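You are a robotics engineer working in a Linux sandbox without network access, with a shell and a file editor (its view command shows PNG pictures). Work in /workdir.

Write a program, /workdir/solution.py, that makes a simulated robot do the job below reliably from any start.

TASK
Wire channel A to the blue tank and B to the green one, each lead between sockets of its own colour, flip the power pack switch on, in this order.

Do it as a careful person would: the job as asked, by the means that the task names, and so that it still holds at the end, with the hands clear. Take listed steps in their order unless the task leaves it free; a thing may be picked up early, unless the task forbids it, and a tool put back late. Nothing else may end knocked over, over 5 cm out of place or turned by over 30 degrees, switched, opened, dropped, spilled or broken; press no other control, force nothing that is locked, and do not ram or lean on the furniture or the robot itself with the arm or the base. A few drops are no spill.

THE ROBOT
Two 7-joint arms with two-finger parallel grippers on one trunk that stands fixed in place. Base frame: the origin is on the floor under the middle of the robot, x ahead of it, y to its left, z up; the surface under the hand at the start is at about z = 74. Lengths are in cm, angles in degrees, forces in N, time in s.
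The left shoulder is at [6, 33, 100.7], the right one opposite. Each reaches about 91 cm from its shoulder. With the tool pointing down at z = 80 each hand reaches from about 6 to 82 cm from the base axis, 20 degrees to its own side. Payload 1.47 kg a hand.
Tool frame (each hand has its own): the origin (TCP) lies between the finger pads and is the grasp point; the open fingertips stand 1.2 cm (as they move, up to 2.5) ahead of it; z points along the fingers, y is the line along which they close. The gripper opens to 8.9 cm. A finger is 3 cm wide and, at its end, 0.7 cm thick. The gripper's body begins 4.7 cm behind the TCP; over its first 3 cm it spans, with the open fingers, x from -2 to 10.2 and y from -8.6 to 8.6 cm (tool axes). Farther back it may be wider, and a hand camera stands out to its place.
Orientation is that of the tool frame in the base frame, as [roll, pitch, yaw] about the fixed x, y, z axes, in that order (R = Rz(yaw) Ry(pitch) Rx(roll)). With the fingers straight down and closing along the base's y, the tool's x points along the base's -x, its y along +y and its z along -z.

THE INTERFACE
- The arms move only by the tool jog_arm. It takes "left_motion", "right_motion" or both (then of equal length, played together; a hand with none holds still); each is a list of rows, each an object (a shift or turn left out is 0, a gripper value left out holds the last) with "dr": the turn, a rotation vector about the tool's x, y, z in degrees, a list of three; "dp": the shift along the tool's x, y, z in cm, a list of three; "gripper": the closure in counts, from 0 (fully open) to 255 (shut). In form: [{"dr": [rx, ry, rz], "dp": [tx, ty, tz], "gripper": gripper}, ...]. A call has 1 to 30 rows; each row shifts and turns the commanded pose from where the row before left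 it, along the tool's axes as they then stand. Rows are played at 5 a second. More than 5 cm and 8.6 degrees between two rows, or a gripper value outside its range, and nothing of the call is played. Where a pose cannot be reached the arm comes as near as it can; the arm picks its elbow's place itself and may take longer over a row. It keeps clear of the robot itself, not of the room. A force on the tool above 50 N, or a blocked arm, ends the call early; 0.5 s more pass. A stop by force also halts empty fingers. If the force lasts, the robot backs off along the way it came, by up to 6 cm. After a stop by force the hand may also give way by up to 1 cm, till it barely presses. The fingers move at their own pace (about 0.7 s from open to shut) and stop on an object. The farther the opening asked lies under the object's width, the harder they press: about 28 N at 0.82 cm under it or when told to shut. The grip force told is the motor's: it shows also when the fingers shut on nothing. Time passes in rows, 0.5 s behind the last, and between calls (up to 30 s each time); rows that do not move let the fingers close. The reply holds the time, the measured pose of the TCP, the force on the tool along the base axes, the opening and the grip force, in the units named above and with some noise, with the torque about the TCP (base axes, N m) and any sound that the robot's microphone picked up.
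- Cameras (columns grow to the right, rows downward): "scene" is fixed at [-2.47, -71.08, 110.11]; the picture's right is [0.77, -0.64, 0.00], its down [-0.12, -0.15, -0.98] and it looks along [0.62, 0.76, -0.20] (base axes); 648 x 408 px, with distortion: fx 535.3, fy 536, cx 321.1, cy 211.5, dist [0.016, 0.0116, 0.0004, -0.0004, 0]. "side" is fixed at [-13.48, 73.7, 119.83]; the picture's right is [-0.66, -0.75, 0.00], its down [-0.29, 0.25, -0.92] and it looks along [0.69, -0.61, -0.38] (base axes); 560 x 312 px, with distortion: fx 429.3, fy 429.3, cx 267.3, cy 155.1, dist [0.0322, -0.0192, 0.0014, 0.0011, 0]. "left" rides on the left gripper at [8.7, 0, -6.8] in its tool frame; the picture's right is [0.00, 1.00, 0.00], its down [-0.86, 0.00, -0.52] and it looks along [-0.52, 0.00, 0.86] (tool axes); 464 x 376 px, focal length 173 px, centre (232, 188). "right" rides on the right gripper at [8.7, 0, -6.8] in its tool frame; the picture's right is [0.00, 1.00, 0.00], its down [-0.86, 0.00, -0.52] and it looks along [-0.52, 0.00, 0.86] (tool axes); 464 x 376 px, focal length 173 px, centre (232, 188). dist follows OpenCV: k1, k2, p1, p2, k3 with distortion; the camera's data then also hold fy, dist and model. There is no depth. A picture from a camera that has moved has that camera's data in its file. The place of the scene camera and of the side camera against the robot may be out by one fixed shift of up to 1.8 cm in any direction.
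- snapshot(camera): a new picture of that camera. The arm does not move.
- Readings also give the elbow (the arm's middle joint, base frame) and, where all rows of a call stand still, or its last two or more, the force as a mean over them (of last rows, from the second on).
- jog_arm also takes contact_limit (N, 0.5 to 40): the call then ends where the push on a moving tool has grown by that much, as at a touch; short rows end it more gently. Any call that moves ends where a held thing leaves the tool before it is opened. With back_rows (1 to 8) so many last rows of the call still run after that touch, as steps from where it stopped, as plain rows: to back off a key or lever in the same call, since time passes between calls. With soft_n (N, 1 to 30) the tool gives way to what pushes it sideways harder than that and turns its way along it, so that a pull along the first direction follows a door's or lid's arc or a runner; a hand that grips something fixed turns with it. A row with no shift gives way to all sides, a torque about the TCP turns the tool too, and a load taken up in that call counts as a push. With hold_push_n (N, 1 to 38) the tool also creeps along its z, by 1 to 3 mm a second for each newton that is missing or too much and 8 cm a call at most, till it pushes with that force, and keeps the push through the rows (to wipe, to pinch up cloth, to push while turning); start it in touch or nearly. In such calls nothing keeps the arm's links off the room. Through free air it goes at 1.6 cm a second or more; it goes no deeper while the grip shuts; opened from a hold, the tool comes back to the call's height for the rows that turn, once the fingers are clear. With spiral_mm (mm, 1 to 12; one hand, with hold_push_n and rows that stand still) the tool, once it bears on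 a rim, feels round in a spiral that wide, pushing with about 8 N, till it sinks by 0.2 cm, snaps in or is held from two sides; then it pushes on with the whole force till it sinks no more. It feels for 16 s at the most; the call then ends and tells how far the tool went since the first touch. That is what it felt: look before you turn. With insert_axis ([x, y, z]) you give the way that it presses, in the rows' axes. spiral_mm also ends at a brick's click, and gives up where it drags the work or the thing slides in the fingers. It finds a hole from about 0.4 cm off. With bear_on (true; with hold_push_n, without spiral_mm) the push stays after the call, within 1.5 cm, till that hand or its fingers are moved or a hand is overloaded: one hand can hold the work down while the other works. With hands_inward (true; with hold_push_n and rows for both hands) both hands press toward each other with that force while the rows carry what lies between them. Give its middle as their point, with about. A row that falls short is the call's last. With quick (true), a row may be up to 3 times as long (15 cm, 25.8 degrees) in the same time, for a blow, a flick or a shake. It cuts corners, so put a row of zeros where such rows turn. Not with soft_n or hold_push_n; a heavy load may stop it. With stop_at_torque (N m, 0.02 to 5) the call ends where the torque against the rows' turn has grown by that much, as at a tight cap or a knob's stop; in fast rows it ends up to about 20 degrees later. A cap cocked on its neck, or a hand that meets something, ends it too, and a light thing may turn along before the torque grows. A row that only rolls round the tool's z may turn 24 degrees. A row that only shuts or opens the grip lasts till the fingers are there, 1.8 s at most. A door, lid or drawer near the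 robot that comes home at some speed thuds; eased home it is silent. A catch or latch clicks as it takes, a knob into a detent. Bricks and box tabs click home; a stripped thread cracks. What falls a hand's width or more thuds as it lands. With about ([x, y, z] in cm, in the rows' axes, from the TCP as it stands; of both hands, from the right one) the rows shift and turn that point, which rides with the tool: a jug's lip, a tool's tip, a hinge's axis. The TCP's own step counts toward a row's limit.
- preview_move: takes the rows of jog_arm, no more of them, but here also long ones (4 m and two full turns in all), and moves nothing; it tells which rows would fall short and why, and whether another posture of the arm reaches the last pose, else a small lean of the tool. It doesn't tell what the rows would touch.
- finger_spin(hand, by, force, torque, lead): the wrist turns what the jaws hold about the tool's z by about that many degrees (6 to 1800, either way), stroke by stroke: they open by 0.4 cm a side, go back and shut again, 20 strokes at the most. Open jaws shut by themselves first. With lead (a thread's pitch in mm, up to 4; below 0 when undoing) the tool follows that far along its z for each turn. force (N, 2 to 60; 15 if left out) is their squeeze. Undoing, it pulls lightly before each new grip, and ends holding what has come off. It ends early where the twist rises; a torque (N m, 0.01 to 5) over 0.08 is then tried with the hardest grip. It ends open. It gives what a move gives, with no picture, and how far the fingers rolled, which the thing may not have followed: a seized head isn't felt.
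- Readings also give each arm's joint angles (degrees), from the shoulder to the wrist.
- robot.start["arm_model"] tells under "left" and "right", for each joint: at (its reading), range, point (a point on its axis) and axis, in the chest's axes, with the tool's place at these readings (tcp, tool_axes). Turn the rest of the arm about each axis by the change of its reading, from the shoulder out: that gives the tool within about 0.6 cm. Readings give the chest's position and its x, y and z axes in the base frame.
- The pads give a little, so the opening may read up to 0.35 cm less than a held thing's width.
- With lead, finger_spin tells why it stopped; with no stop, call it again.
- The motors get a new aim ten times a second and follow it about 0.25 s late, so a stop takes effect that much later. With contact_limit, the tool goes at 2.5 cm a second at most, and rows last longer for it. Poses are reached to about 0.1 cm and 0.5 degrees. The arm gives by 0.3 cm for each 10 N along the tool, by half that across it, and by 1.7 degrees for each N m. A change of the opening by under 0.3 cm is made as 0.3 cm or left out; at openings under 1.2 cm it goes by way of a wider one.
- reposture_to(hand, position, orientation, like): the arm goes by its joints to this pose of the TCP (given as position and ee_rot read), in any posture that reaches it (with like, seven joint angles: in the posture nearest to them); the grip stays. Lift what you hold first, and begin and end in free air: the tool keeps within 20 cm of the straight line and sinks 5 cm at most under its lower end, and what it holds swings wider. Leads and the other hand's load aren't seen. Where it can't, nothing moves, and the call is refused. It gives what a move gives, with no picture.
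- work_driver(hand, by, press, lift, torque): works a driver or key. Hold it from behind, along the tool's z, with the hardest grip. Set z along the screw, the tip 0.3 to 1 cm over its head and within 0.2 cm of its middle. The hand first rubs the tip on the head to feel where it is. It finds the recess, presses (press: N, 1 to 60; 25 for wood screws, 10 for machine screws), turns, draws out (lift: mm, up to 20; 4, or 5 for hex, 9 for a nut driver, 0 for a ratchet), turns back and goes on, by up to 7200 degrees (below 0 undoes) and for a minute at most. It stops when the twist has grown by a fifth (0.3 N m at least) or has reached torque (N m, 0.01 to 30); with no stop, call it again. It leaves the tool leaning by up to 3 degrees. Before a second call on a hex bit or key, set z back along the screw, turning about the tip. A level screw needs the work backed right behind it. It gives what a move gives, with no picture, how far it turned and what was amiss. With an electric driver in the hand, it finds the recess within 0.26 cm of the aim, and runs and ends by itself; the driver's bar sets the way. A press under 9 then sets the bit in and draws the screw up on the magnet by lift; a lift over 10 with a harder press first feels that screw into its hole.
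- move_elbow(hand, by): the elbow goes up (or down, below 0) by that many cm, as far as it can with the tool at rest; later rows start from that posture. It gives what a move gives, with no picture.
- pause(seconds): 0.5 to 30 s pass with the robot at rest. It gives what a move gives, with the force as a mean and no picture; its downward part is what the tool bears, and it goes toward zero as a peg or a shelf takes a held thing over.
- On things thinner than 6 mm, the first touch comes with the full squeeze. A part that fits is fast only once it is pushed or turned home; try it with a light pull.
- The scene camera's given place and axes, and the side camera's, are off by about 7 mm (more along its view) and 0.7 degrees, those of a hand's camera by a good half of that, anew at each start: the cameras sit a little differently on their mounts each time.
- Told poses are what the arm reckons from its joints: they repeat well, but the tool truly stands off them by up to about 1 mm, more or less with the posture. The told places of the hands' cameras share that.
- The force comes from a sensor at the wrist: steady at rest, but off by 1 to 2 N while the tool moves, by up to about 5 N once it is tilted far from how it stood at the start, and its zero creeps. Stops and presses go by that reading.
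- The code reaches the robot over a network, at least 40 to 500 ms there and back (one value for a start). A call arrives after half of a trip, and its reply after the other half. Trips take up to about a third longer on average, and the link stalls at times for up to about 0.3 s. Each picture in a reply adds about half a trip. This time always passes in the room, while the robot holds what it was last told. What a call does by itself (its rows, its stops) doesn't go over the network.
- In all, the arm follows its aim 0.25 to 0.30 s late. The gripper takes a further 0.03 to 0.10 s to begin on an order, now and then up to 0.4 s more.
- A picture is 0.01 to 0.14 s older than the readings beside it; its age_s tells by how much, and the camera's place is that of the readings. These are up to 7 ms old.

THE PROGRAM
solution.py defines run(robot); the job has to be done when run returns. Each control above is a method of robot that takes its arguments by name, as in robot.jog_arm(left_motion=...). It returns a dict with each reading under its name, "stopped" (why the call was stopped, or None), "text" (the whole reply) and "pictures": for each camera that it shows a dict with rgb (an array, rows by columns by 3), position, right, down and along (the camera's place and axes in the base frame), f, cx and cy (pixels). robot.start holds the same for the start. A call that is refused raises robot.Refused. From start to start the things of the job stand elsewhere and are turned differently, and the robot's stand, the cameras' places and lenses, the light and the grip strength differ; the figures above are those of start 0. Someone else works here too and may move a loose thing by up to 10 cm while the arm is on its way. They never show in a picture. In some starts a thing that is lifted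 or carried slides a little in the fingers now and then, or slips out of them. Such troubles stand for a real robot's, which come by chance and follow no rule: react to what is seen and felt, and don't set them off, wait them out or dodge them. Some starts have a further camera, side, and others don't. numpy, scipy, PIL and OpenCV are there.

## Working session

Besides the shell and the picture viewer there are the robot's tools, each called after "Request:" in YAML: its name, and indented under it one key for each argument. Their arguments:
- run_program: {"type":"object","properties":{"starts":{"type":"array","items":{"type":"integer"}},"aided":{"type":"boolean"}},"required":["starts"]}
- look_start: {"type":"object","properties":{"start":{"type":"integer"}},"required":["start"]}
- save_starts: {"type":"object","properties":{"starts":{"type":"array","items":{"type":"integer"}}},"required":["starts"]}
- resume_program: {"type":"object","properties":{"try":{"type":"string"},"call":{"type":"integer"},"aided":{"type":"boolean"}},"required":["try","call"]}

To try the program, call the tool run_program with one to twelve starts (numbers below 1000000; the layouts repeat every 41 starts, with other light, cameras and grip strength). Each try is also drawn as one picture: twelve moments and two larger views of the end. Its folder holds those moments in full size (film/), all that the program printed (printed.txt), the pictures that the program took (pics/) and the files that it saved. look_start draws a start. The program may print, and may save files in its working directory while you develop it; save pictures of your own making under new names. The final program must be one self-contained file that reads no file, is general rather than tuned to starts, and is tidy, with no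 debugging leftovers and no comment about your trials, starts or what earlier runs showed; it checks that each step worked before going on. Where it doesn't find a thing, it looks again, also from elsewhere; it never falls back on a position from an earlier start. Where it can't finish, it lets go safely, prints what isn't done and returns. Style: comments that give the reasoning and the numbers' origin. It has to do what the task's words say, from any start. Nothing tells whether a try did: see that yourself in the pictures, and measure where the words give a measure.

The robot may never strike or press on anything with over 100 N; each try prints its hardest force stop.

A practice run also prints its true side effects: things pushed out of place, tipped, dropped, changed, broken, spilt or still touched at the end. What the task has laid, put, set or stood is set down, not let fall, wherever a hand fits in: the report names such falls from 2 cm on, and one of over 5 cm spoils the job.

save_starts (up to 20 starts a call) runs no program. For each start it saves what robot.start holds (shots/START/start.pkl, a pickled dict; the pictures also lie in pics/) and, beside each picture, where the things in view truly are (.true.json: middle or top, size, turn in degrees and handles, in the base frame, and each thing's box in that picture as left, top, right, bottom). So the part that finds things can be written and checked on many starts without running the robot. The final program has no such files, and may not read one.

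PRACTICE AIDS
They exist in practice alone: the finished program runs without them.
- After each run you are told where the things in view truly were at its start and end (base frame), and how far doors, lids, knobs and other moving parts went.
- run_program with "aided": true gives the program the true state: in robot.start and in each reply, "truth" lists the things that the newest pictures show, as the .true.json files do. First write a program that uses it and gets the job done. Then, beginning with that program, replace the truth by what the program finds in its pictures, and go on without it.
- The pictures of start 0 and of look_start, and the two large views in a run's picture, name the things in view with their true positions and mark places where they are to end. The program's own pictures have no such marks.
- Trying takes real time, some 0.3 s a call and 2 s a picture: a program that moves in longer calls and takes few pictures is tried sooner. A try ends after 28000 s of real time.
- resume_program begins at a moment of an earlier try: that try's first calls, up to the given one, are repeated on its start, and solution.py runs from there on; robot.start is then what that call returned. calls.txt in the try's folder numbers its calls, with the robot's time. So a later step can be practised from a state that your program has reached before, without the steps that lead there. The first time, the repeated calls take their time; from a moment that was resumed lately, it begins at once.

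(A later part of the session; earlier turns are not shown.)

```bash
cd /workdir && wc -l src/*.py && cat src/00_head.py src/10_geom.py src/20_view.py
```

```text
   58 src/00_head.py
  233 src/10_geom.py
  303 src/20_view.py
  182 src/30_plugs.py
   98 src/40_hand.py
  178 src/50_bench.py
  115 src/55_insert.py
  293 src/60_job.py
 1460 total
"""Wire a twin power pack to two blotting tanks, then switch it on.

Each hand works on its own side. It takes a plug from above, with its camera over
the pin, looks at pin and socket in one picture and pushes the plug home by feel.
Everything is found with the hand cameras, which are calibrated first.

Lengths are in cm, angles in degrees, forces in N. The sizes of the things were
measured in calibrated pictures; those of the gripper are from its data and outline.
"""
from contextlib import suppress
from dataclasses import dataclass, field
from functools import cache
from itertools import permutations, product

import cv2
import numpy as np
from scipy.ndimage import map_coordinates
from scipy.optimize import least_squares, linear_sum_assignment, minimize
from scipy.signal import find_peaks
from scipy.spatial.distance import cdist
from scipy.spatial.transform import Rotation

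UP = np.array([0.0, 0.0, 1.0])
TABLE = 74.0                    # height of the bench, from the robot's data

# A socket is a flat coloured ring round a hole, at one height on pack and tanks.
SOCKET_Z = TABLE + 4.8
RING_OUTER, RING_INNER, HOLE = 0.95, 0.47, 0.25     # radii
PACK_SOCKETS = [("A", "black", 7.1), ("A", "red", 2.9), ("B", "black", -2.9), ("B", "red", -7.1)]
TANK_SOCKETS = [("black", 6.0), ("red", -6.0)]      # to the left of the front's middle
LID_BOTTOM = TABLE + 3.7        # a tank is coloured from here up
ROCKER_Z = TABLE + 9.7          # middle of the rocker's face
ROCKER_BACK = 2.3               # its pivot, behind the pack's front

# A plug is a square bar with a pin in front and a tapered boot behind.
BODY_LENGTH, BODY_WIDTH, PIN_LENGTH, BOOT_LENGTH = 3.0, 1.2, 1.7, 1.0
PLUG_Z = TABLE + BODY_WIDTH / 2
PIN_TIP = np.array([BODY_LENGTH / 2 + PIN_LENGTH, 0, 0])       # from the body's centre
# A lead runs straight for this far behind a plug's centre, then this far to its middle.
STRAIGHT, HALF_LEAD = 5.5, 22.0
STIFF = 3.5                     # this much cable behind a seated plug stops a finger

TIP = 2.5           # nearly shut fingertips stand this far ahead of the TCP
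FINGER_HALF = 1.5   # half a finger's width
WIDE = 8.9          # the full opening
TILT = 10.0         # lifts the camera over the cases, and costs little pad on the plug
HIGH = TABLE + 13.5     # fingertips at this height clear the tanks' handles by 3 cm
CARRY = SOCKET_Z + 0.5  # just over the cables that leave the sockets, so a slip falls little
STAND_OFF = 7.3     # with a held pin this far from a case, the camera sees the socket
CLOSE = 0.8         # a pin this far from a case is sure not to touch it yet
GIVE = np.array([0.04, 0.02, 0.02])     # cm that a held pin yields to 1 N: along it, sideways, up
TUG = 5.0           # a pull on a lead that does not yet drag a tank


class Trouble(Exception):
    """A step did not work; the message says which."""


# ---------------------------------------------------------------- geometry

def ahead(yaw):
    """The level unit vector of a heading."""
    return np.array([np.cos(np.radians(yaw)), np.sin(np.radians(yaw)), 0.0])


def level_axes(yaw):
    """Rows: along the heading, to its left, up."""
    return np.array([ahead(yaw), ahead(yaw + 90), UP])


def wrap(angle, middle=0.0):
    """The same angle, within half a turn of middle."""
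    return (angle - middle + 180) % 360 - 180 + middle


def box(xs, ys, zs):
    """All points with these coordinates: a box's corners, or a grid."""
    return np.array(list(product(xs, ys, zs)), float)


def hull_distance(corners, points):
    """Signed distance of 2D points from the convex hull of corners; below 0 inside."""
    hull = corners[cv2.convexHull(corners.astype(np.float32), returnPoints=False)[:, 0]]
    sides = np.roll(hull, -1, axis=0) - hull
    normals = np.c_[sides[:, 1], -sides[:, 0]] / np.linalg.norm(sides, axis=1)[:, None]
    return (points @ normals.T - (hull * normals).sum(1)).max(-1)


def make_pose(tips, yaw, tilt=TILT, lean=0.0):
    """A hand's pose: the point between the shut fingertips and three angles.

    yaw is the heading of the camera's side, tilt swings the fingers toward that
    heading, and lean rolls the hand about it.
    """
    return np.r_[tips, yaw, lean, tilt]


def shifted(pose, shift):
    return pose + np.r_[shift, 0, 0, 0]


def raised(pose, height=HIGH):
    return shifted(pose, (height - pose[2]) * UP)


def sweep(poses, shift, turn):
    """Poses along straight lines through the given ones, at most a shift and a turn apart."""
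    path = [poses[0]]
    for start, end in zip(poses, poses[1:]):
        change = end - start
        count = int(max(np.linalg.norm(change[:3]) / shift, np.linalg.norm(change[3:]) / turn)) + 1
        path += list(np.linspace(start, end, count + 1)[1:])
    return path


def tool_frame(pose):
    """The TCP and the tool's axes (columns) of a pose."""
    axes = Rotation.from_euler("ZXY", pose[3:] * [1, 1, -1], degrees=True).as_matrix()
    axes = axes * [1, -1, -1]
    return pose[:3] - TIP * axes[:, 2], axes


def gripper_parts(opening):
    """Corner points of the gripper's convex parts, in the tool frame.

    Each finger rides on a parallelogram of 5.5 cm links, so its knuckle stands far
    out even when the jaws are nearly shut.
    """
    def joint(y, z):
        return box((-1.5, 1.5), (y - 0.8, y + 0.8), (z - 0.8, z + 0.8))

    pad = opening / 2
    swing = np.arcsin((pad - 0.9) / 5.5)
    tip = 5.5 * np.cos(swing) - 3.0
    inner, outer = joint(pad + 1.1, tip - 4.6), joint(pad + 2.6, tip - 6.1)
    knuckle = joint(3.5 + 5 * np.sin(swing + 0.33), 5 * np.cos(swing + 0.33) - 9.1)
    half = [box((-1.5, 1.5), (pad, pad + 0.8), (tip - 4.2, tip)),
            box((-0.9, 0.9), (pad, pad + 1.5), (tip - 4.2, tip - 1.3)),
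            np.r_[inner, outer, joint(2.0, -7.6)],
            np.r_[outer, knuckle, joint(3.5, -9.1)]]
    body = np.r_[box((-2.2, 2.2), (-4.2, 4.2), (-4.5,)), box((-3.8, 3.8), (-5.3, 5.3), (-9.0,))]
    return half + [part * [1, -1, 1] for part in half] + [body]


@cache
def hand_points(opening):
    """Points all over the gripper, its camera and the box on its back, in the tool frame."""
    parts = gripper_parts(opening) + [box((7.2, 11.4), (-2.1, 2.1), (-9.9, -5.7)),
                                      box((-7, 4), (-3, 3), (-18, -10))]
    mixes = np.linspace(0, 0.5, 4)[:, None, None, None]
    points = [(mixes * part + (1 - mixes) * part[:, None]).reshape(-1, 3) for part in parts]
    return np.unique((np.concatenate(points) * 4).round(), axis=0) / 4


# ---------------------------------------------------------------- the things

# A plug's convex parts in its own axes: body, boot with the cable's stiff end, pin.
PLUG_PARTS = [box((-1.5, 1.5), (-0.6, 0.6), (-0.6, 0.6)),
              np.r_[box((-1.5,), (-0.36, 0.36), (-0.2, 0.2)), box((-3.2,), (-0.15, 0.15), (-0.2, 0))],
              box((1.5, 3.2), (-0.2, 0.2), (-0.2, 0.2))]


@dataclass(eq=False)
class Case:
    """The pack or a tank. Its own axes: into its front, to the left, up."""
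    name: str
    size: tuple                 # depth, width, height
    place: np.ndarray = None    # x and y of the middle of its front, heading into it
    sockets: list = field(default_factory=list)

    def to_base(self, points, place=None):
        """Points given in the case's axes (heights from the floor), in the base frame."""
        x, y, yaw = self.place if place is None else place
        return np.asarray(points) @ level_axes(yaw) + [x, y, 0]

    def to_own(self, points):
        return (points - [*self.place[:2], 0]) @ level_axes(self.place[2]).T

    def corners(self, place=None, bottom=TABLE, margin=0.0):
        depth, width, height = self.size
        half = width / 2 + margin
        return self.to_base(
            box((-margin, depth + margin), (-half, half), (bottom, TABLE + height)), place)

    def distance(self, points, cable=0.0):
        """Distance from the case, what stands on its top, its plugs and so much of their cables."""
        depth, width, height = self.size
        top = TABLE + height
        knob = ROCKER_BACK if self.name == "pack" else depth / 2    # rocker or handle
        solids = [((0, -width / 2, TABLE), (depth, width / 2, top)),
                  ((knob - 1.6, -2.6, top), (knob + 1.6, 2.6, top + 1.2))]
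        solids += [((-BODY_LENGTH - BOOT_LENGTH - cable, s.left - 0.6, SOCKET_Z - 0.6),
                    (0, s.left + 0.6, SOCKET_Z + 0.6)) for s in self.sockets if s.plug]
        own = self.to_own(points)
        beyond = np.array([np.maximum(low - own, own - high) for low, high in solids])
        inside = np.minimum(beyond.max(-1), 0)
        return (np.linalg.norm(np.maximum(beyond, 0), axis=-1) + inside).min(0)


@dataclass(eq=False)
class Socket:
    case: Case
    name: str
    colour: str
    left: float                 # from the middle of the front
    plug: object = None         # the plug that is home in it

    def mouth(self, place=None):
        return self.case.to_base([0, self.left, SOCKET_Z], place)

    def seated(self):
        """A plug as it stands when it is home in this socket."""
        centre = self.case.to_base([-BODY_LENGTH / 2, self.left, SOCKET_Z])
        return Plug(self.colour, centre, self.case.place[2])


@dataclass(eq=False)
class Plug:
    colour: str
    centre: np.ndarray          # of the body
    yaw: float                  # where the pin points
    score: float = 0.0          # how well it matched the picture, up to about 1
    missed: int = 0             # looks at its place since it was last seen there
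    partner: object = None      # the plug at the lead's other end

    def to_base(self, points):
        return self.centre + np.asarray(points) @ level_axes(self.yaw)

    def distance(self, points):
        """Distance from the plug, taken as a round bar; below 0 inside."""
        own = (points - self.centre) @ level_axes(self.yaw).T
        return np.linalg.norm(own - np.clip(own, [-1.5, 0, 0], [2, 0, 0]), axis=-1) - BODY_WIDTH / 2


@dataclass
class Grip:
    """How a plug sits in a hand."""
    plug: Plug
    pose: np.ndarray            # of the hand when it took the plug
    opening: float              # of the jaws before they shut
    square: bool                # a level plug in the usual grip: fit to be plugged in
    centre: np.ndarray = None   # of the plug, in the tool frame
    axes: np.ndarray = None     # of the plug (rows), in the tool frame

    def to_tool(self, points):
        return self.centre + np.asarray(points) @ self.axes

    def to_base(self, points, pose):
        tcp, axes = tool_frame(pose)
        return tcp + self.to_tool(points) @ axes.T

    def facing(self, socket, offset, lean):
        """The hand's pose that puts the pin's tip at an offset (in, left, up) from a socket."""
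        yaw = socket.case.place[2]
        pose = make_pose(socket.mouth() + offset @ level_axes(yaw), yaw, lean=lean)
        return shifted(pose, pose[:3] - self.to_base(PIN_TIP, pose))


def lie(first, second):
    """Points along the lead between two plugs.

    It keeps the bend in its middle, so it lies as a V on the side that the boots point to.
    """
    a, b = (plug.to_base([-STRAIGHT, 0, 0]) for plug in (first, second))
    across = np.cross(b - a, UP)
    span = np.linalg.norm(across)
    depth = np.copysign(np.sqrt(max(HALF_LEAD ** 2 - span ** 2 / 4, 0)),
                        across @ (a - first.centre + b - second.centre))
    corners = [first.centre, a, (a + b) / 2 + depth * across / span, b, second.centre]
    return np.linspace(corners[:-1], corners[1:], 16, axis=1).reshape(-1, 3)


def leeway(plug, spots, joints):
    """How far a plug at these spots stays from the leads that are plugged in before it.

    A cable hinders most where it hangs from a socket, so farther out it counts as less near.
    """
    seated, gaps = {}, np.full(len(spots), np.inf)
    for other, socket in joints:
        if other is plug:
            break
        seated[other] = socket.seated()
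        ends = [end for end in (seated[other], seated.get(other.partner, other.partner))
                if end.centre[2] > PLUG_Z + 1]
        points = lie(*ends) if ends[1:] else ends[0].to_base(box(range(-9, 1), (0,), (0,)))
        out = cdist(points, [end.centre for end in ends]).min(1)
        apart = cdist(np.array(spots)[:, :2], points[:, :2]) + np.maximum(out - 10, 0) / 5
        gaps = np.minimum(gaps, apart.min(1))
    return gaps


# ---------------------------------------------------------------- pictures

# The hand camera as specified: its place, and the columns right, down and along.
CAMERA_PLACE = np.array([8.65, 0.0, -6.8])
CAMERA_AXES = Rotation.from_euler("xyz", [-31.15, 0, 90], degrees=True).as_matrix()

# Straight pieces of one open finger's outline (tool frame), with a count of samples.
# Walking along them in the picture, the dark finger is on the right.
FINGER_EDGES = [((1.499, -5.211, 0.201), (1.513, -5.194, 0.950), 6),
                ((1.455, -5.020, 1.118), (1.454, -4.720, 1.118), 3),
                ((1.100, -4.492, 1.142), (-1.100, -4.492, 1.133), 12),
                ((-1.380, -4.432, 0.799), (-1.412, -4.446, -2.001), 16),
                ((1.050, -6.969, -4.244), (1.018, -6.372, -3.613), 12)]


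class Camera:
    """A hand's pinhole camera. error is its mount's shift and turn, in its own axes."""

    def __init__(self, picture):
        self.focal = picture["f"]
        self.centre = np.array([picture["cx"], picture["cy"]]) - 0.5    # in pixel indices
        self.error = np.zeros(6)

    def mount(self):
        turn = Rotation.from_rotvec(self.error[3:], degrees=True).as_matrix()
        return CAMERA_PLACE + CAMERA_AXES @ self.error[:3], CAMERA_AXES @ turn

    def project(self, points):
        """Pixels of points given in the tool frame."""
        place, axes = self.mount()
        seen = (points - place) @ axes
        return self.focal * seen[..., :2] / np.maximum(seen[..., 2:], 0.5) + self.centre

    def finger_outline(self, shifts=0.0):
        """Pixels on both open fingers' outlines, and the outward normals there."""
        points = np.concatenate([np.linspace(a, b, n) for a, b, n in FINGER_EDGES])
        ways = np.concatenate([[np.subtract(b, a)] * n for a, b, n in FINGER_EDGES])
        points = np.r_[points, points * [1, -1, 1]] - shifts
        pixels = self.project(points)
        ways = self.project(points + 0.01 * np.r_[ways, ways * [-1, 1, -1]]) - pixels
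        ways /= np.linalg.norm(ways, axis=-1, keepdims=True)
        return pixels, ways[..., ::-1] * [1, -1]

    def search_mount(self, rgb):
        """Shift the mount to where the fingers' outline has most contrast, coarse to fine."""
        grey = np.log(rgb.max(2) + np.float32(20))
        for step, count, reach in ((0.15, 12, 3.0), (0.04, 5, 1.5)):
            smooth = cv2.GaussianBlur(grey, (0, 0), reach / 2)
            line = step * np.arange(-count, count + 1)
            shifts = box(line, line, line)
            pixels, normals = self.finger_outline((shifts @ CAMERA_AXES.T)[:, None])
            outside, inside = (sample(smooth, pixels + s * normals) for s in (reach, -reach))
            self.error[:3] += shifts[np.minimum(outside - inside, 1.0).mean(1).argmax()]

    def finger_edges(self, rgb):
        """The outline as seen, to a fraction of a pixel, and which samples are sound."""
        pixels, normals = self.finger_outline()
        steps = np.arange(-4, 4.01, 0.25)
        lines = pixels[:, None] + steps[:, None] * normals[:, None]
        grey = cv2.GaussianBlur(rgb.mean(2), (0, 0), 0.7)
        slope = np.gradient(sample(grey, lines, order=3), axis=1)
        weight = np.clip(slope - slope.max(1, keepdims=True) / 2, 1e-9, None)
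        found = pixels + (weight @ steps / weight.sum(1))[:, None] * normals
        return found, (slope.max(1) > 2) & within(rgb, pixels, 4)


def sample(image, pixels, order=1):
    return map_coordinates(image, [pixels[..., 1], pixels[..., 0]], order=order, mode="nearest")


def within(image, pixels, margin=0):
    size = np.array(image.shape[1::-1])
    return ((pixels >= margin) & (pixels <= size - 1 - margin)).all(-1)


def disc(diameter):
    size = int(diameter) | 1
    return cv2.getStructuringElement(cv2.MORPH_ELLIPSE, (size, size))


def tint(rgb, colour):
    """How strongly pixels are red, green or blue: near 0 for grey, about 0.2 for the paints."""
    red, green, blue = np.moveaxis(rgb.astype(np.float32), -1, 0)
    excess = {"red": red - np.maximum(green, blue), "green": green - np.maximum(red, blue),
              "blue": blue - (red + green) / 2}[colour]
    return excess / (red + green + blue + 30)    # the 30 quiets the grain in dark places


class View:
    """A hand camera's picture, with the tool's frame at that moment."""

    def __init__(self, camera, rgb, tcp, axes, opening):
        self.camera, self.rgb, self.tcp, self.axes, self.opening = camera, rgb, tcp, axes, opening

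    def eye(self):
        return self.tcp + self.axes @ self.camera.mount()[0]

    def project(self, points):
        return self.camera.project((points - self.tcp) @ self.axes)

    def drop(self, pixels, z):
        """Where the rays through these pixels meet the level plane at height z."""
        flat = (np.asarray(pixels, float) - self.camera.centre) / self.camera.focal
        rays = np.insert(flat, 2, 1.0, axis=-1) @ (self.axes @ self.camera.mount()[1]).T
        eye = self.eye()
        return eye + rays * (z - eye[2]) / np.minimum(rays[..., 2:], -0.05)

    def clear(self):
        """Mask of the pixels that the gripper does not cover."""
        mask = np.ones(self.rgb.shape[:2], np.uint8)
        for part in gripper_parts(self.opening):
            outline = self.camera.project(part).round().astype(np.int32)
            cv2.fillConvexPoly(mask, cv2.convexHull(outline), 0)
        return cv2.erode(mask, disc(5), borderValue=0)

    def unwarp(self, points, image=None):
        """The picture, or a mask of its size, sampled at a 2D grid of points in space."""
        image = self.rgb if image is None else image
        pixels = self.project(points).astype(np.float32)
        return cv2.remap(image.astype(np.float32), pixels, None, cv2.INTER_LINEAR)


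def plane(origin, across, down, columns, rows):
    """A grid of points in space: origin + column * across + row * down."""
    return origin + columns[None, :, None] * across + rows[:, None, None] * down


# ---------------------------------------------------------------- finding the cases

def paint_edge(view, colour):
    """Pixels on the edge of the largest patch of a paint, but not where something cuts it off."""
    paint = tint(cv2.GaussianBlur(view.rgb, (0, 0), 0.8), colour)
    mask = np.uint8(paint > np.median(paint) + 0.06)    # the median is the camera's colour cast
    mask = cv2.morphologyEx(cv2.morphologyEx(mask, cv2.MORPH_CLOSE, disc(7)),    # cables, letters
                            cv2.MORPH_OPEN, disc(7))
    contours = cv2.findContours(mask, cv2.RETR_EXTERNAL, cv2.CHAIN_APPROX_NONE)[0]
    pixels = max(contours, key=cv2.contourArea, default=np.zeros((0, 1, 2), int))[:, 0]
    return pixels[sample(cv2.erode(view.clear(), disc(3)), pixels, order=0) > 0]


def find_tank(tank, views):
    """A tank's place, from its lid's silhouette fitted to the paint; None if it doesn't fit."""
    view, edge = max(((view, paint_edge(view, tank.name)) for view in views),
                     key=lambda item: len(item[1]))
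    outline = view.drop(edge, TABLE + tank.size[2])[:, :2]
    if len(edge) < 100 or cv2.contourArea(outline.astype(np.float32)) < 150:    # a lid has 260 cm2
        return None

    def misfit(place):
        return hull_distance(view.project(tank.corners(place, LID_BOTTOM)), edge)

    limits = np.array([np.inf, np.inf, 80])     # the sockets face the robot
    fit = min((least_squares(misfit, [*outline.mean(0) - 5 * ahead(yaw)[:2], yaw],
                             bounds=(-limits, limits), loss="cauchy") for yaw in (-40, 0, 40)),
              key=lambda result: result.cost)
    return fit.x if np.median(np.abs(fit.fun)) < 2.5 else None


def pack_front():
    """Points on the pack (own axes) and their colours: labels, rings and rocker on grey."""
    front = box((0,), np.arange(-9.9, 10, 0.6), SOCKET_Z + np.arange(-1.5, 4, 0.6))
    top = box(np.arange(1, 4, 0.6), np.arange(-3, 3.1, 0.6), (ROCKER_Z,))
    points = np.r_[front, top]
    left, above = points[:, 1], points[:, 2] - SOCKET_Z
    colours = np.full(points.shape, 1.0, np.float32)
    colours[(np.abs(np.abs(left) - 5) < 3.5) & (np.abs(above - 2.6) < 1)] = 0.35, 0.5, 0.75
    colours[(points[:, 0] > 0) & (np.abs(left) < 1)] = 0.3, 0.8, 0.4
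    for _, colour, middle in PACK_SOCKETS:
        ring = np.hypot(left - middle, above) < RING_OUTER
        colours[ring] = (1, 0.45, 0.45) if colour == "red" else 0.4
    return points, colours


def find_pack(pack, views):
    """The pack's place: where on the bench its front matches best. None if nowhere well."""
    points, colours = pack_front()
    masks = [view.clear() for view in views]

    def match(spots, yaw):
        front = spots[:, None] + points @ level_axes(yaw)
        total, weight = 0.0, 0.3        # the 0.3 counts against a front that is barely seen
        for view, mask in zip(views, masks):
            shown = view.unwarp(front, mask) * ((spots - view.eye()) @ ahead(yaw) > 6)[:, None]
            total += shown.mean(1) * correlation(view.unwarp(front), colours, shown[..., None])
            weight += shown.mean(1)
        return total / weight

    def mismatch(place):
        return -match(np.array([[place[0], place[1], 0]]), place[2])[0]

    spots = box(range(38, 82), range(-26, 27), (0,))
    guesses = [np.r_[spots[match(spots, yaw).argmax(), :2], yaw] for yaw in range(-36, 37, 6)]
    place, cost = min((refine(mismatch, guess, [0.5, 0.5, 3]) for guess in guesses),
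                      key=lambda result: result[1])
    return place if cost < -0.5 else None


def correlation(seen, model, weight):
    """Weighted normalised correlation over the last two axes: points and channels."""
    weight = weight + np.float32(1e-6)
    seen, model = (a - (a * weight).sum(-2, keepdims=True) / weight.sum(-2, keepdims=True)
                   for a in (seen, model))
    both, first, second = ((a * b * weight).sum((-1, -2))
                           for a, b in ((seen, model), (seen, seen), (model, model)))
    return both / np.sqrt(first * second + 1e-9)


def refine(cost, guess, steps):
    """The nearest minimum of a cost, and its value."""
    simplex = np.r_[np.zeros((1, len(steps))), np.eye(len(steps))]
    fit = minimize(lambda scaled: cost(guess + scaled * steps), simplex[0], method="Nelder-Mead",
                   options={"initial_simplex": simplex, "xatol": 0.05, "fatol": 1e-3})
    return guess + fit.x * steps, fit.fun


def find_ring(view, socket, reach):
    """The pixel of an empty socket's middle, within reach of where it is expected, or None."""
    yaw, step, radius = socket.case.place[2], 0.04, RING_OUTER + 0.2
    sight = socket.mouth() - view.eye()
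    if sight @ ahead(yaw) < 0.2 * np.linalg.norm(sight):    # the front is seen edge-on
        return None
    half, margin = int(radius / step), int(reach / step)
    line = step * np.arange(-half - margin, half + margin + 1)
    front = plane(socket.mouth(), ahead(yaw - 90), -UP, line, line)
    rgb = view.unwarp(front)
    # Red and black rings both lack green and blue; the fronts all have one of them.
    light = rgb[..., 1] + rgb[..., 2]
    away = np.hypot(*np.meshgrid(line[margin:-margin], line[margin:-margin]))
    ring = (away < RING_OUTER) & (away > RING_INNER)
    model = cv2.GaussianBlur(1 - (ring | (away < HOLE)).astype(np.float32), (0, 0), 1.5)
    scores = cv2.matchTemplate(light, model, cv2.TM_CCOEFF_NORMED,
                               mask=(away < radius).astype(np.float32))
    shown = cv2.matchTemplate(view.unwarp(front, view.clear()), ring.astype(np.float32),
                              cv2.TM_CCORR) / ring.sum()
    scores = np.where((shown > 0.97) & np.isfinite(scores), scores, 0)
    row, column = np.unravel_index(scores.argmax(), scores.shape)
    if scores[row, column] < 0.6 or not 0 < min(row, column) <= max(row, column) < 2 * margin:
        return None
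    paint = rgb[row:row + len(ring), column:column + len(ring)][ring].mean(0)
    if (tint(paint, "red") > 0.06) != (socket.colour == "red"):
        return None
    return view.project(front[row + half, column + half])


def find_heading(view, socket, mouth):
    """A case's heading: that of the plane through a socket on which its edges lie most level."""
    _, width, height = socket.case.size
    lefts = np.arange(0.5 - width / 2, width / 2 - 0.5, 0.2) - socket.left
    ups = np.arange(-1, height + 1, 0.05) + TABLE - SOCKET_Z
    clear = view.clear()

    def sharpness(yaw):
        front = plane(mouth, ahead(yaw + 90), UP, lefts, ups)
        shown = view.unwarp(front, clear)[..., None] > 0.99
        steps = np.diff(np.log(view.unwarp(front) + 20), axis=0) * shown[1:] * shown[:-1]
        return np.sum(steps.sum(1) ** 2)

    return max(socket.case.place[2] + np.arange(-10, 10, 0.2), key=sharpness)


def align(view, socket):
    """Correct a case's place by an empty socket's ring. Tells whether the view shows it."""
    case, before = socket.case, socket.case.place
    # Seen steeply from above, a ring that stands a little farther off seems far higher up.
    for farther in (0, 1, -0.8, 2.2):
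        case.place = before + farther * ahead(before[2])
        pixel = find_ring(view, socket, 2.0)
        if pixel is not None:
            mouth = view.drop(pixel, SOCKET_Z)
            yaw = find_heading(view, socket, mouth)
            case.place = np.r_[(mouth - socket.left * ahead(yaw + 90))[:2], yaw]
            return True
    case.place = before
    return False


def calibrate(camera, views, cases=()):
    """Fit a camera's mount, and the cases' places, to its open-handed views.

    The fingers fix the mount's shift. Rings seen from several sides fix its turn.
    """
    for reach in (1.2, 0.5):
        edges = [camera.finger_edges(view.rgb) for view in views]
        rings = [(view, socket, find_ring(view, socket, reach))
                 for view in views for case in cases for socket in case.sockets]
        rings = [ring for ring in rings if ring[2] is not None]
        before = np.array([case.place for case in cases]).reshape(-1, 3)

        def misfit(values):
            camera.error, bloom, places = values[:6].copy(), values[6], values[7:].reshape(-1, 3)
            for case, place in zip(cases, places):
                case.place = place.copy()
            pixels, normals = camera.finger_outline()
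            # Each term is divided by its scatter; bloom is how far light eats into dark edges.
            return np.concatenate(
                [(((pixels - found) * normals).sum(1) + bloom)[sound] / 0.4
                 for found, sound in edges]
                + [(view.project(socket.mouth()) - pixel) / 0.4 for view, socket, pixel in rings]
                + [camera.error[3:] / 0.3, [bloom / 0.15], ((places - before) / [1, 1, 3]).ravel()])

        misfit(least_squares(misfit, np.r_[camera.error, 0, before.ravel()], loss="soft_l1").x)
```

```bash
cd /workdir && cat src/30_plugs.py src/40_hand.py
```

```text
# ---------------------------------------------------------------- finding the plugs

class TopView:
    """A picture redrawn as seen from straight above, true to scale at one height.

    shown masks the cells that the camera sees. paint holds, for each colour of lead,
    how surely a cell shows it (0 to 1), and cables marks thin lines of either.
    """
    CELL = 0.125
    BARS = [np.uint8(bar) for bar in (np.ones((1, 11)), np.ones((11, 1)), np.eye(9), np.eye(9)[::-1])]

    def __init__(self, view, middle, reach, solids, edge=0.0):
        self.eye = view.eye()
        line = np.arange(-reach, reach, self.CELL)
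        self.points = plane(middle, ahead(0), ahead(90), line, line)
        # Seen flatter than 30 degrees, a plug's height smears its outline too much.
        sight = self.points - self.eye
        steep = -sight[..., 2] > 0.5 * np.linalg.norm(sight, axis=-1)
        clear = view.unwarp(self.points, view.clear()) > 0.99
        self.shown = (steep & clear & (self.points[..., 0] > edge)).astype(np.uint8)
        for solid in solids:
            cv2.fillConvexPoly(self.shown, cv2.convexHull(self.cells(self.shadow(solid))), 0)
        rgb = cv2.GaussianBlur(view.unwarp(self.points), (0, 0), 0.7)
        # The bench's own colour near each cell: the opening removes the pins' glints.
        bench = cv2.morphologyEx(rgb * self.shown[..., None], cv2.MORPH_OPEN, disc(0.8 / self.CELL))
        bench = cv2.dilate(bench, np.ones((round(3 / self.CELL),) * 2)) + 1
        red = np.clip(tint(rgb, "red") / 0.2 - 0.3, 0, 1)
        # Shadows keep over half of the bench's brightness, black plastic about a quarter.
        black = np.clip((0.7 - rgb.max(2) / bench.max(2)) / 0.35, 0, 1) * np.clip(1 - 1.5 * red, 0, 1)
        self.paint = {}
        for colour, own, other in (("red", red, black), ("black", black, red)):
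            # Under a cable of the other colour, a plug goes on as it is on both sides of it.
            bridged = np.max([cv2.morphologyEx(own, cv2.MORPH_CLOSE, bar) for bar in self.BARS], 0)
            crossed = cv2.dilate(other, disc(3)) > 0.3
            self.paint[colour] = np.where(crossed, bridged, own) * self.shown
        # Cables of both colours lack green; unlike shadows they are thin, so a closing fills them.
        filled = cv2.morphologyEx(rgb[..., 1], cv2.MORPH_CLOSE, disc(1.1 / self.CELL))
        self.cables = (rgb[..., 1] < 0.68 * filled) * self.shown

    def shadow(self, points):
        """Where points in space appear in this plane."""
        sight = points - self.eye
        depth = self.points[0, 0, 2] - self.eye[2]
        return (self.eye + sight * depth / np.minimum(sight[..., 2:], -0.3))[..., :2]

    def cells(self, points):
        """Column and row of points in this plane."""
        return ((points[..., :2] - self.points[0, 0, :2]) / self.CELL).round().astype(np.int32)

    def at(self, layer, points):
        """A layer's values at points in this plane; 0 outside it."""
        cells = self.cells(points)
        return sample(layer, cells, order=0) * within(layer, cells)

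    def shows(self, plug):
        """Whether the camera sees nearly all of the place of this plug."""
        outline = box(np.linspace(-2.5, 2.5, 9), (-0.8, 0, 0.8), (0,))
        return self.at(self.shown, plug.to_base(outline)).mean() > 0.85

    def matcher(self, colour, near):
        """A function that tells how well a plug at (x, y, yaw) matches what is seen near here."""
        window = np.linalg.norm(self.points[..., :2] - near[:2], axis=-1) < 4.2
        points, shown = self.points[window][:, :2], self.shown[window]
        seen = self.paint[colour][window]

        def match(place):
            centre = [place[0], place[1], self.points[0, 0, 2]]
            body, tail, pin = (hull_distance(self.shadow(centre + part @ level_axes(place[2])),
                                             points) for part in PLUG_PARTS)
            away = np.minimum(body, tail)
            around = np.clip((0.8 - np.minimum(away, pin)) / 0.2, 0, 1)
            model = np.clip(0.5 - away / 0.25, 0, 1)
            agreement = correlation(seen[:, None], model[:, None], (around * shown)[:, None])
            # A shadow can have a plug's shape, but not its depth of colour.
            return agreement * min(1.0, 1.5 * (seen @ model) / (model.sum() + 1))

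        return match

    def plugs(self, colour):
        """The plugs of a colour that lie in this plane, best first."""
        thick = cv2.morphologyEx(self.paint[colour], cv2.MORPH_OPEN, disc(0.85 / self.CELL))
        thick = cv2.GaussianBlur(thick, (0, 0), 0.7 / self.CELL)
        peaks = (thick == cv2.dilate(thick, disc(1.6 / self.CELL))) & (thick > 0.15) & (thick < 0.97)
        found = []
        for seed in self.points[peaks][np.argsort(-thick[peaks])][:16]:
            match = self.matcher(colour, seed)
            yaw = max(range(0, 360, 20), key=lambda yaw: match([*seed[:2], yaw]))
            place, cost = min((refine(lambda place: -match(place), np.r_[seed[:2], yaw + flip],
                                      [0.3, 0.3, 8]) for flip in (0, 180)), key=lambda fit: fit[1])
            found.append(Plug(colour, np.r_[place[:2], seed[2]], wrap(place[2]), -cost))
        plugs = []
        for plug in sorted(found, key=lambda plug: -plug.score):
            if plug.score > 0.55 and all(other.distance(plug.centre) > 0.3 for other in plugs):
                plugs.append(plug)
        return [plug for plug in plugs if self.shows(plug)]


def find_edge(views, limit):
    """The x of the bench's near edge: the last line before limit with a step in colour all along."""
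    xs = np.arange(12, limit, 0.5)
    grid = plane(TABLE * UP, ahead(0), ahead(90), xs, np.arange(-40.0, 41))
    tone = np.concatenate([np.log(view.unwarp(grid) + 10) for view in views])
    tone = np.dstack([tone.mean(2) / 8, tone[..., 0] - tone[..., 1]])    # hue counts most
    steps = np.percentile(np.linalg.norm(tone[:, 2:] - tone[:, :-2], axis=2), 35, axis=0)
    lines = find_peaks(steps, height=0.035, distance=5)[0]      # grain gives about 0.01
    return xs[lines[-1] + 1] if len(lines) else None


def count_plugs(tops, colour):
    """The plugs of a colour that these views agree on, best supported first."""
    sightings = [top.plugs(colour) for top in tops]

    def support(plug):
        return sum(max((other.score - 0.4 for other in seen if other.distance(plug.centre) < 0.5),
                       default=-0.2 * top.shows(plug)) for top, seen in zip(tops, sightings))

    plugs = []
    for plug in sorted(sum(sightings, []), key=lambda plug: -plug.score):
        if support(plug) > 0.3 and all(other.distance(plug.centre) > 0.5 for other in plugs):
            plugs.append(plug)
    return sorted(plugs, key=support, reverse=True)


def unlikeness(first, second):
    """How far two plugs are from lying alike; 5 cm count as much as 60 degrees."""
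    return (np.sum((first.centre - second.centre) ** 2) / 25
            + (wrap(first.yaw - second.yaw) / 60) ** 2)


def pair_up(plugs):
    """Four plugs of a colour as two leads, the left one first.

    A lead lies doubled, so its plugs are side by side and its loop is behind them.
    """
    a, b, c, d = plugs
    leads = min(([[a, b], [c, d]], [[a, c], [b, d]], [[a, d], [b, c]]),
                key=lambda leads: sum(unlikeness(*lead) for lead in leads))
    for first, second in leads:
        first.partner, second.partner = second, first
    return sorted(leads, key=lambda lead: -lie(*lead)[:, 1].mean())


def follow(plugs, top):
    """Update known plugs from a new view, each by the sighting most like it. Returns those seen."""
    updated = []
    for colour in {plug.colour for plug in plugs}:
        known, seen = [plug for plug in plugs if plug.colour == colour], top.plugs(colour)
        for plug in known:
            plug.missed += top.shows(plug)
        # A plug may also stay unseen, but the longer it is missed the farther it may have gone.
        costs = [[unlikeness(plug, other) + 10 * max(0.85 - other.score, 0) for other in seen]
                 + [1 + 9 * plug.missed] * len(known) for plug in known]
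        for plug, choice in zip(known, linear_sum_assignment(costs)[1]):
            if choice < len(seen):
                plug.centre, plug.yaw, plug.missed = seen[choice].centre, seen[choice].yaw, 0
                updated.append(plug)
    return updated


def is_seated(view, socket):
    """Whether a view from above shows a plug standing straight out of this socket."""
    yaw, margin = socket.case.place[2], 8       # the case's place may be 8 mm out
    across, out = np.arange(-2, 2.05, 0.1), np.arange(0, 5.3, 0.1)
    top = plane(socket.mouth() + BODY_WIDTH / 2 * UP, ahead(yaw - 90), -ahead(yaw), across, out)
    beside = np.abs(across) > np.where(out < BODY_LENGTH, BODY_WIDTH / 2, 0.25)[:, None]
    model = cv2.GaussianBlur(beside.astype(np.float32), (0, 0), 1)[margin:-margin, margin:-margin]
    return cv2.matchTemplate(view.unwarp(top)[..., 1], model, cv2.TM_CCOEFF_NORMED).max() > 0.6


def slide_in_hand(view, grip):
    """How far a held plug's front face seems to be ahead of where it was gripped, or None."""
    along = np.arange(-1.0, 1.5, 0.02)
    # The camera sees the front face's lower edge against the bench, beside the pin.
    edge = plane(np.array([BODY_LENGTH, 0, -BODY_WIDTH]) / 2, ahead(0), ahead(90),
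                 along, np.array([-0.42, -0.34, 0.34, 0.42]))
    green = view.unwarp(view.tcp + grip.to_tool(edge) @ view.axes.T)[..., 1].mean(0)
    dark, light = np.percentile(green, [10, 90])
    if light < 1.6 * dark or green[0] > (dark + light) / 2:
        return None
    return along[np.argmax(green > (dark + light) / 2)]


# ---------------------------------------------------------------- the hands

class Hand:
    """One arm with its gripper and camera. Both hands share the newest readings."""

    def __init__(self, robot, readings, name):
        self.robot, self.readings, self.name = robot, readings, name
        self.side = 1 if name == "left" else -1
        self.camera = Camera(robot.start["pictures"][name])

    def read(self, key):
        return np.array(self.readings[f"{self.name}_{key}"], float)

    def frame(self):
        axes = Rotation.from_euler("xyz", self.read("ee_rot"), degrees=True).as_matrix()
        return self.read("position"), axes

    def within_wrist(self, yaw):
        """The heading as the wrist can reach it: its dead spot is behind, on the outside."""
        return wrap(yaw, -25 * self.side)

    def pose(self):
        tcp, axes = self.frame()
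        yaw, lean, tilt = Rotation.from_matrix(axes * [1, -1, -1]).as_euler("ZXY", degrees=True)
        return make_pose(tcp + TIP * axes[:, 2], self.within_wrist(yaw), -tilt, lean)

    def rows(self, poses):
        poses = [np.r_[pose[:3], self.within_wrist(pose[3]), pose[4:]] for pose in poses]
        # With the TCP's own swing, 4 cm and 6.8 degrees keep a row within its limits.
        frames = [tool_frame(pose) for pose in sweep([self.pose()] + poses, 4, 6.8)]
        return [{"dp": ((end - start) @ axes).tolist(),
                 "dr": Rotation.from_matrix(axes.T @ turned).as_rotvec(degrees=True).tolist()}
                for (start, axes), (end, turned) in zip(frames, frames[1:])]

    def note(self, reply):
        self.readings.update(reply, heard=reply.get("heard") or "")

    def play(self, rows, **options):
        """Play rows, 30 to a call. Tells whether they ran to their end."""
        for first in range(0, len(rows), 30):
            motion = {f"{self.name}_motion": rows[first:first + 30]}
            self.note(self.robot.jog_arm(**motion, **options))
            if self.readings["stopped"]:
                return False
        return True

    def is_at(self, pose):
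        miss = self.pose() - pose
        return np.linalg.norm(miss[:3]) < 0.8 and np.abs(wrap(miss[3:])).max() < 4

    def move(self, *poses, **options):
        """Go through poses. Tells whether the hand arrived."""
        return self.play(self.rows(poses), **options) and self.is_at(poses[-1])

    def rise(self):
        """Go up, giving way to the pull of any cable that hangs on the fingers."""
        for limit in (TUG, TUG, 2 * TUG, 3 * TUG):
            if self.pose()[2] > HIGH - 1 or self.move(raised(self.pose()), contact_limit=limit):
                return
            pull = self.read("contact_force") * [1, 1, 0]
            self.nudge(4 * pull / (np.linalg.norm(pull) + 0.5), contact_limit=TUG)

    def travel(self, pose):
        """Go, above everything on the bench, to a high pose. Tells whether the hand arrived."""
        self.rise()
        if not self.move(pose):
            tcp, axes = tool_frame(pose)
            angles = Rotation.from_matrix(axes).as_euler("xyz", degrees=True)
            with suppress(self.robot.Refused):      # another posture of the arm may reach it
                self.note(self.robot.reposture_to(hand=self.name, position=tcp.tolist(),
                                                  orientation=angles.tolist()))
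        return self.is_at(pose)

    def park(self):
        """Go where the hand is out of the other's way and out of its pictures."""
        self.travel(make_pose([36, 42 * self.side, 100], -90 * self.side))

    def nudge(self, shift, step=1.0, **options):
        """Shift the commanded pose along the base axes: finer than move, and right under load."""
        count = int(np.linalg.norm(shift) / step) + 1
        return self.play([{"dp": (shift @ self.frame()[1] / count).tolist()}] * count, **options)

    def holds(self):
        return self.read("opening") > 0.25 and self.read("grip_force") > 5

    def grip(self, opening):
        self.play([{"gripper": round(255 * (1 - opening / WIDE))}])

    def release(self, opening):
        """Open the jaws and draw them off a plug the way they point."""
        self.grip(opening)
        self.nudge(-1.5 * self.frame()[1][:, 2], 2.0)

    def look(self):
        rgb = self.robot.snapshot(camera=self.name)["pictures"][self.name]["rgb"]
        return View(self.camera, rgb, *self.frame(), float(self.read("opening")))
```

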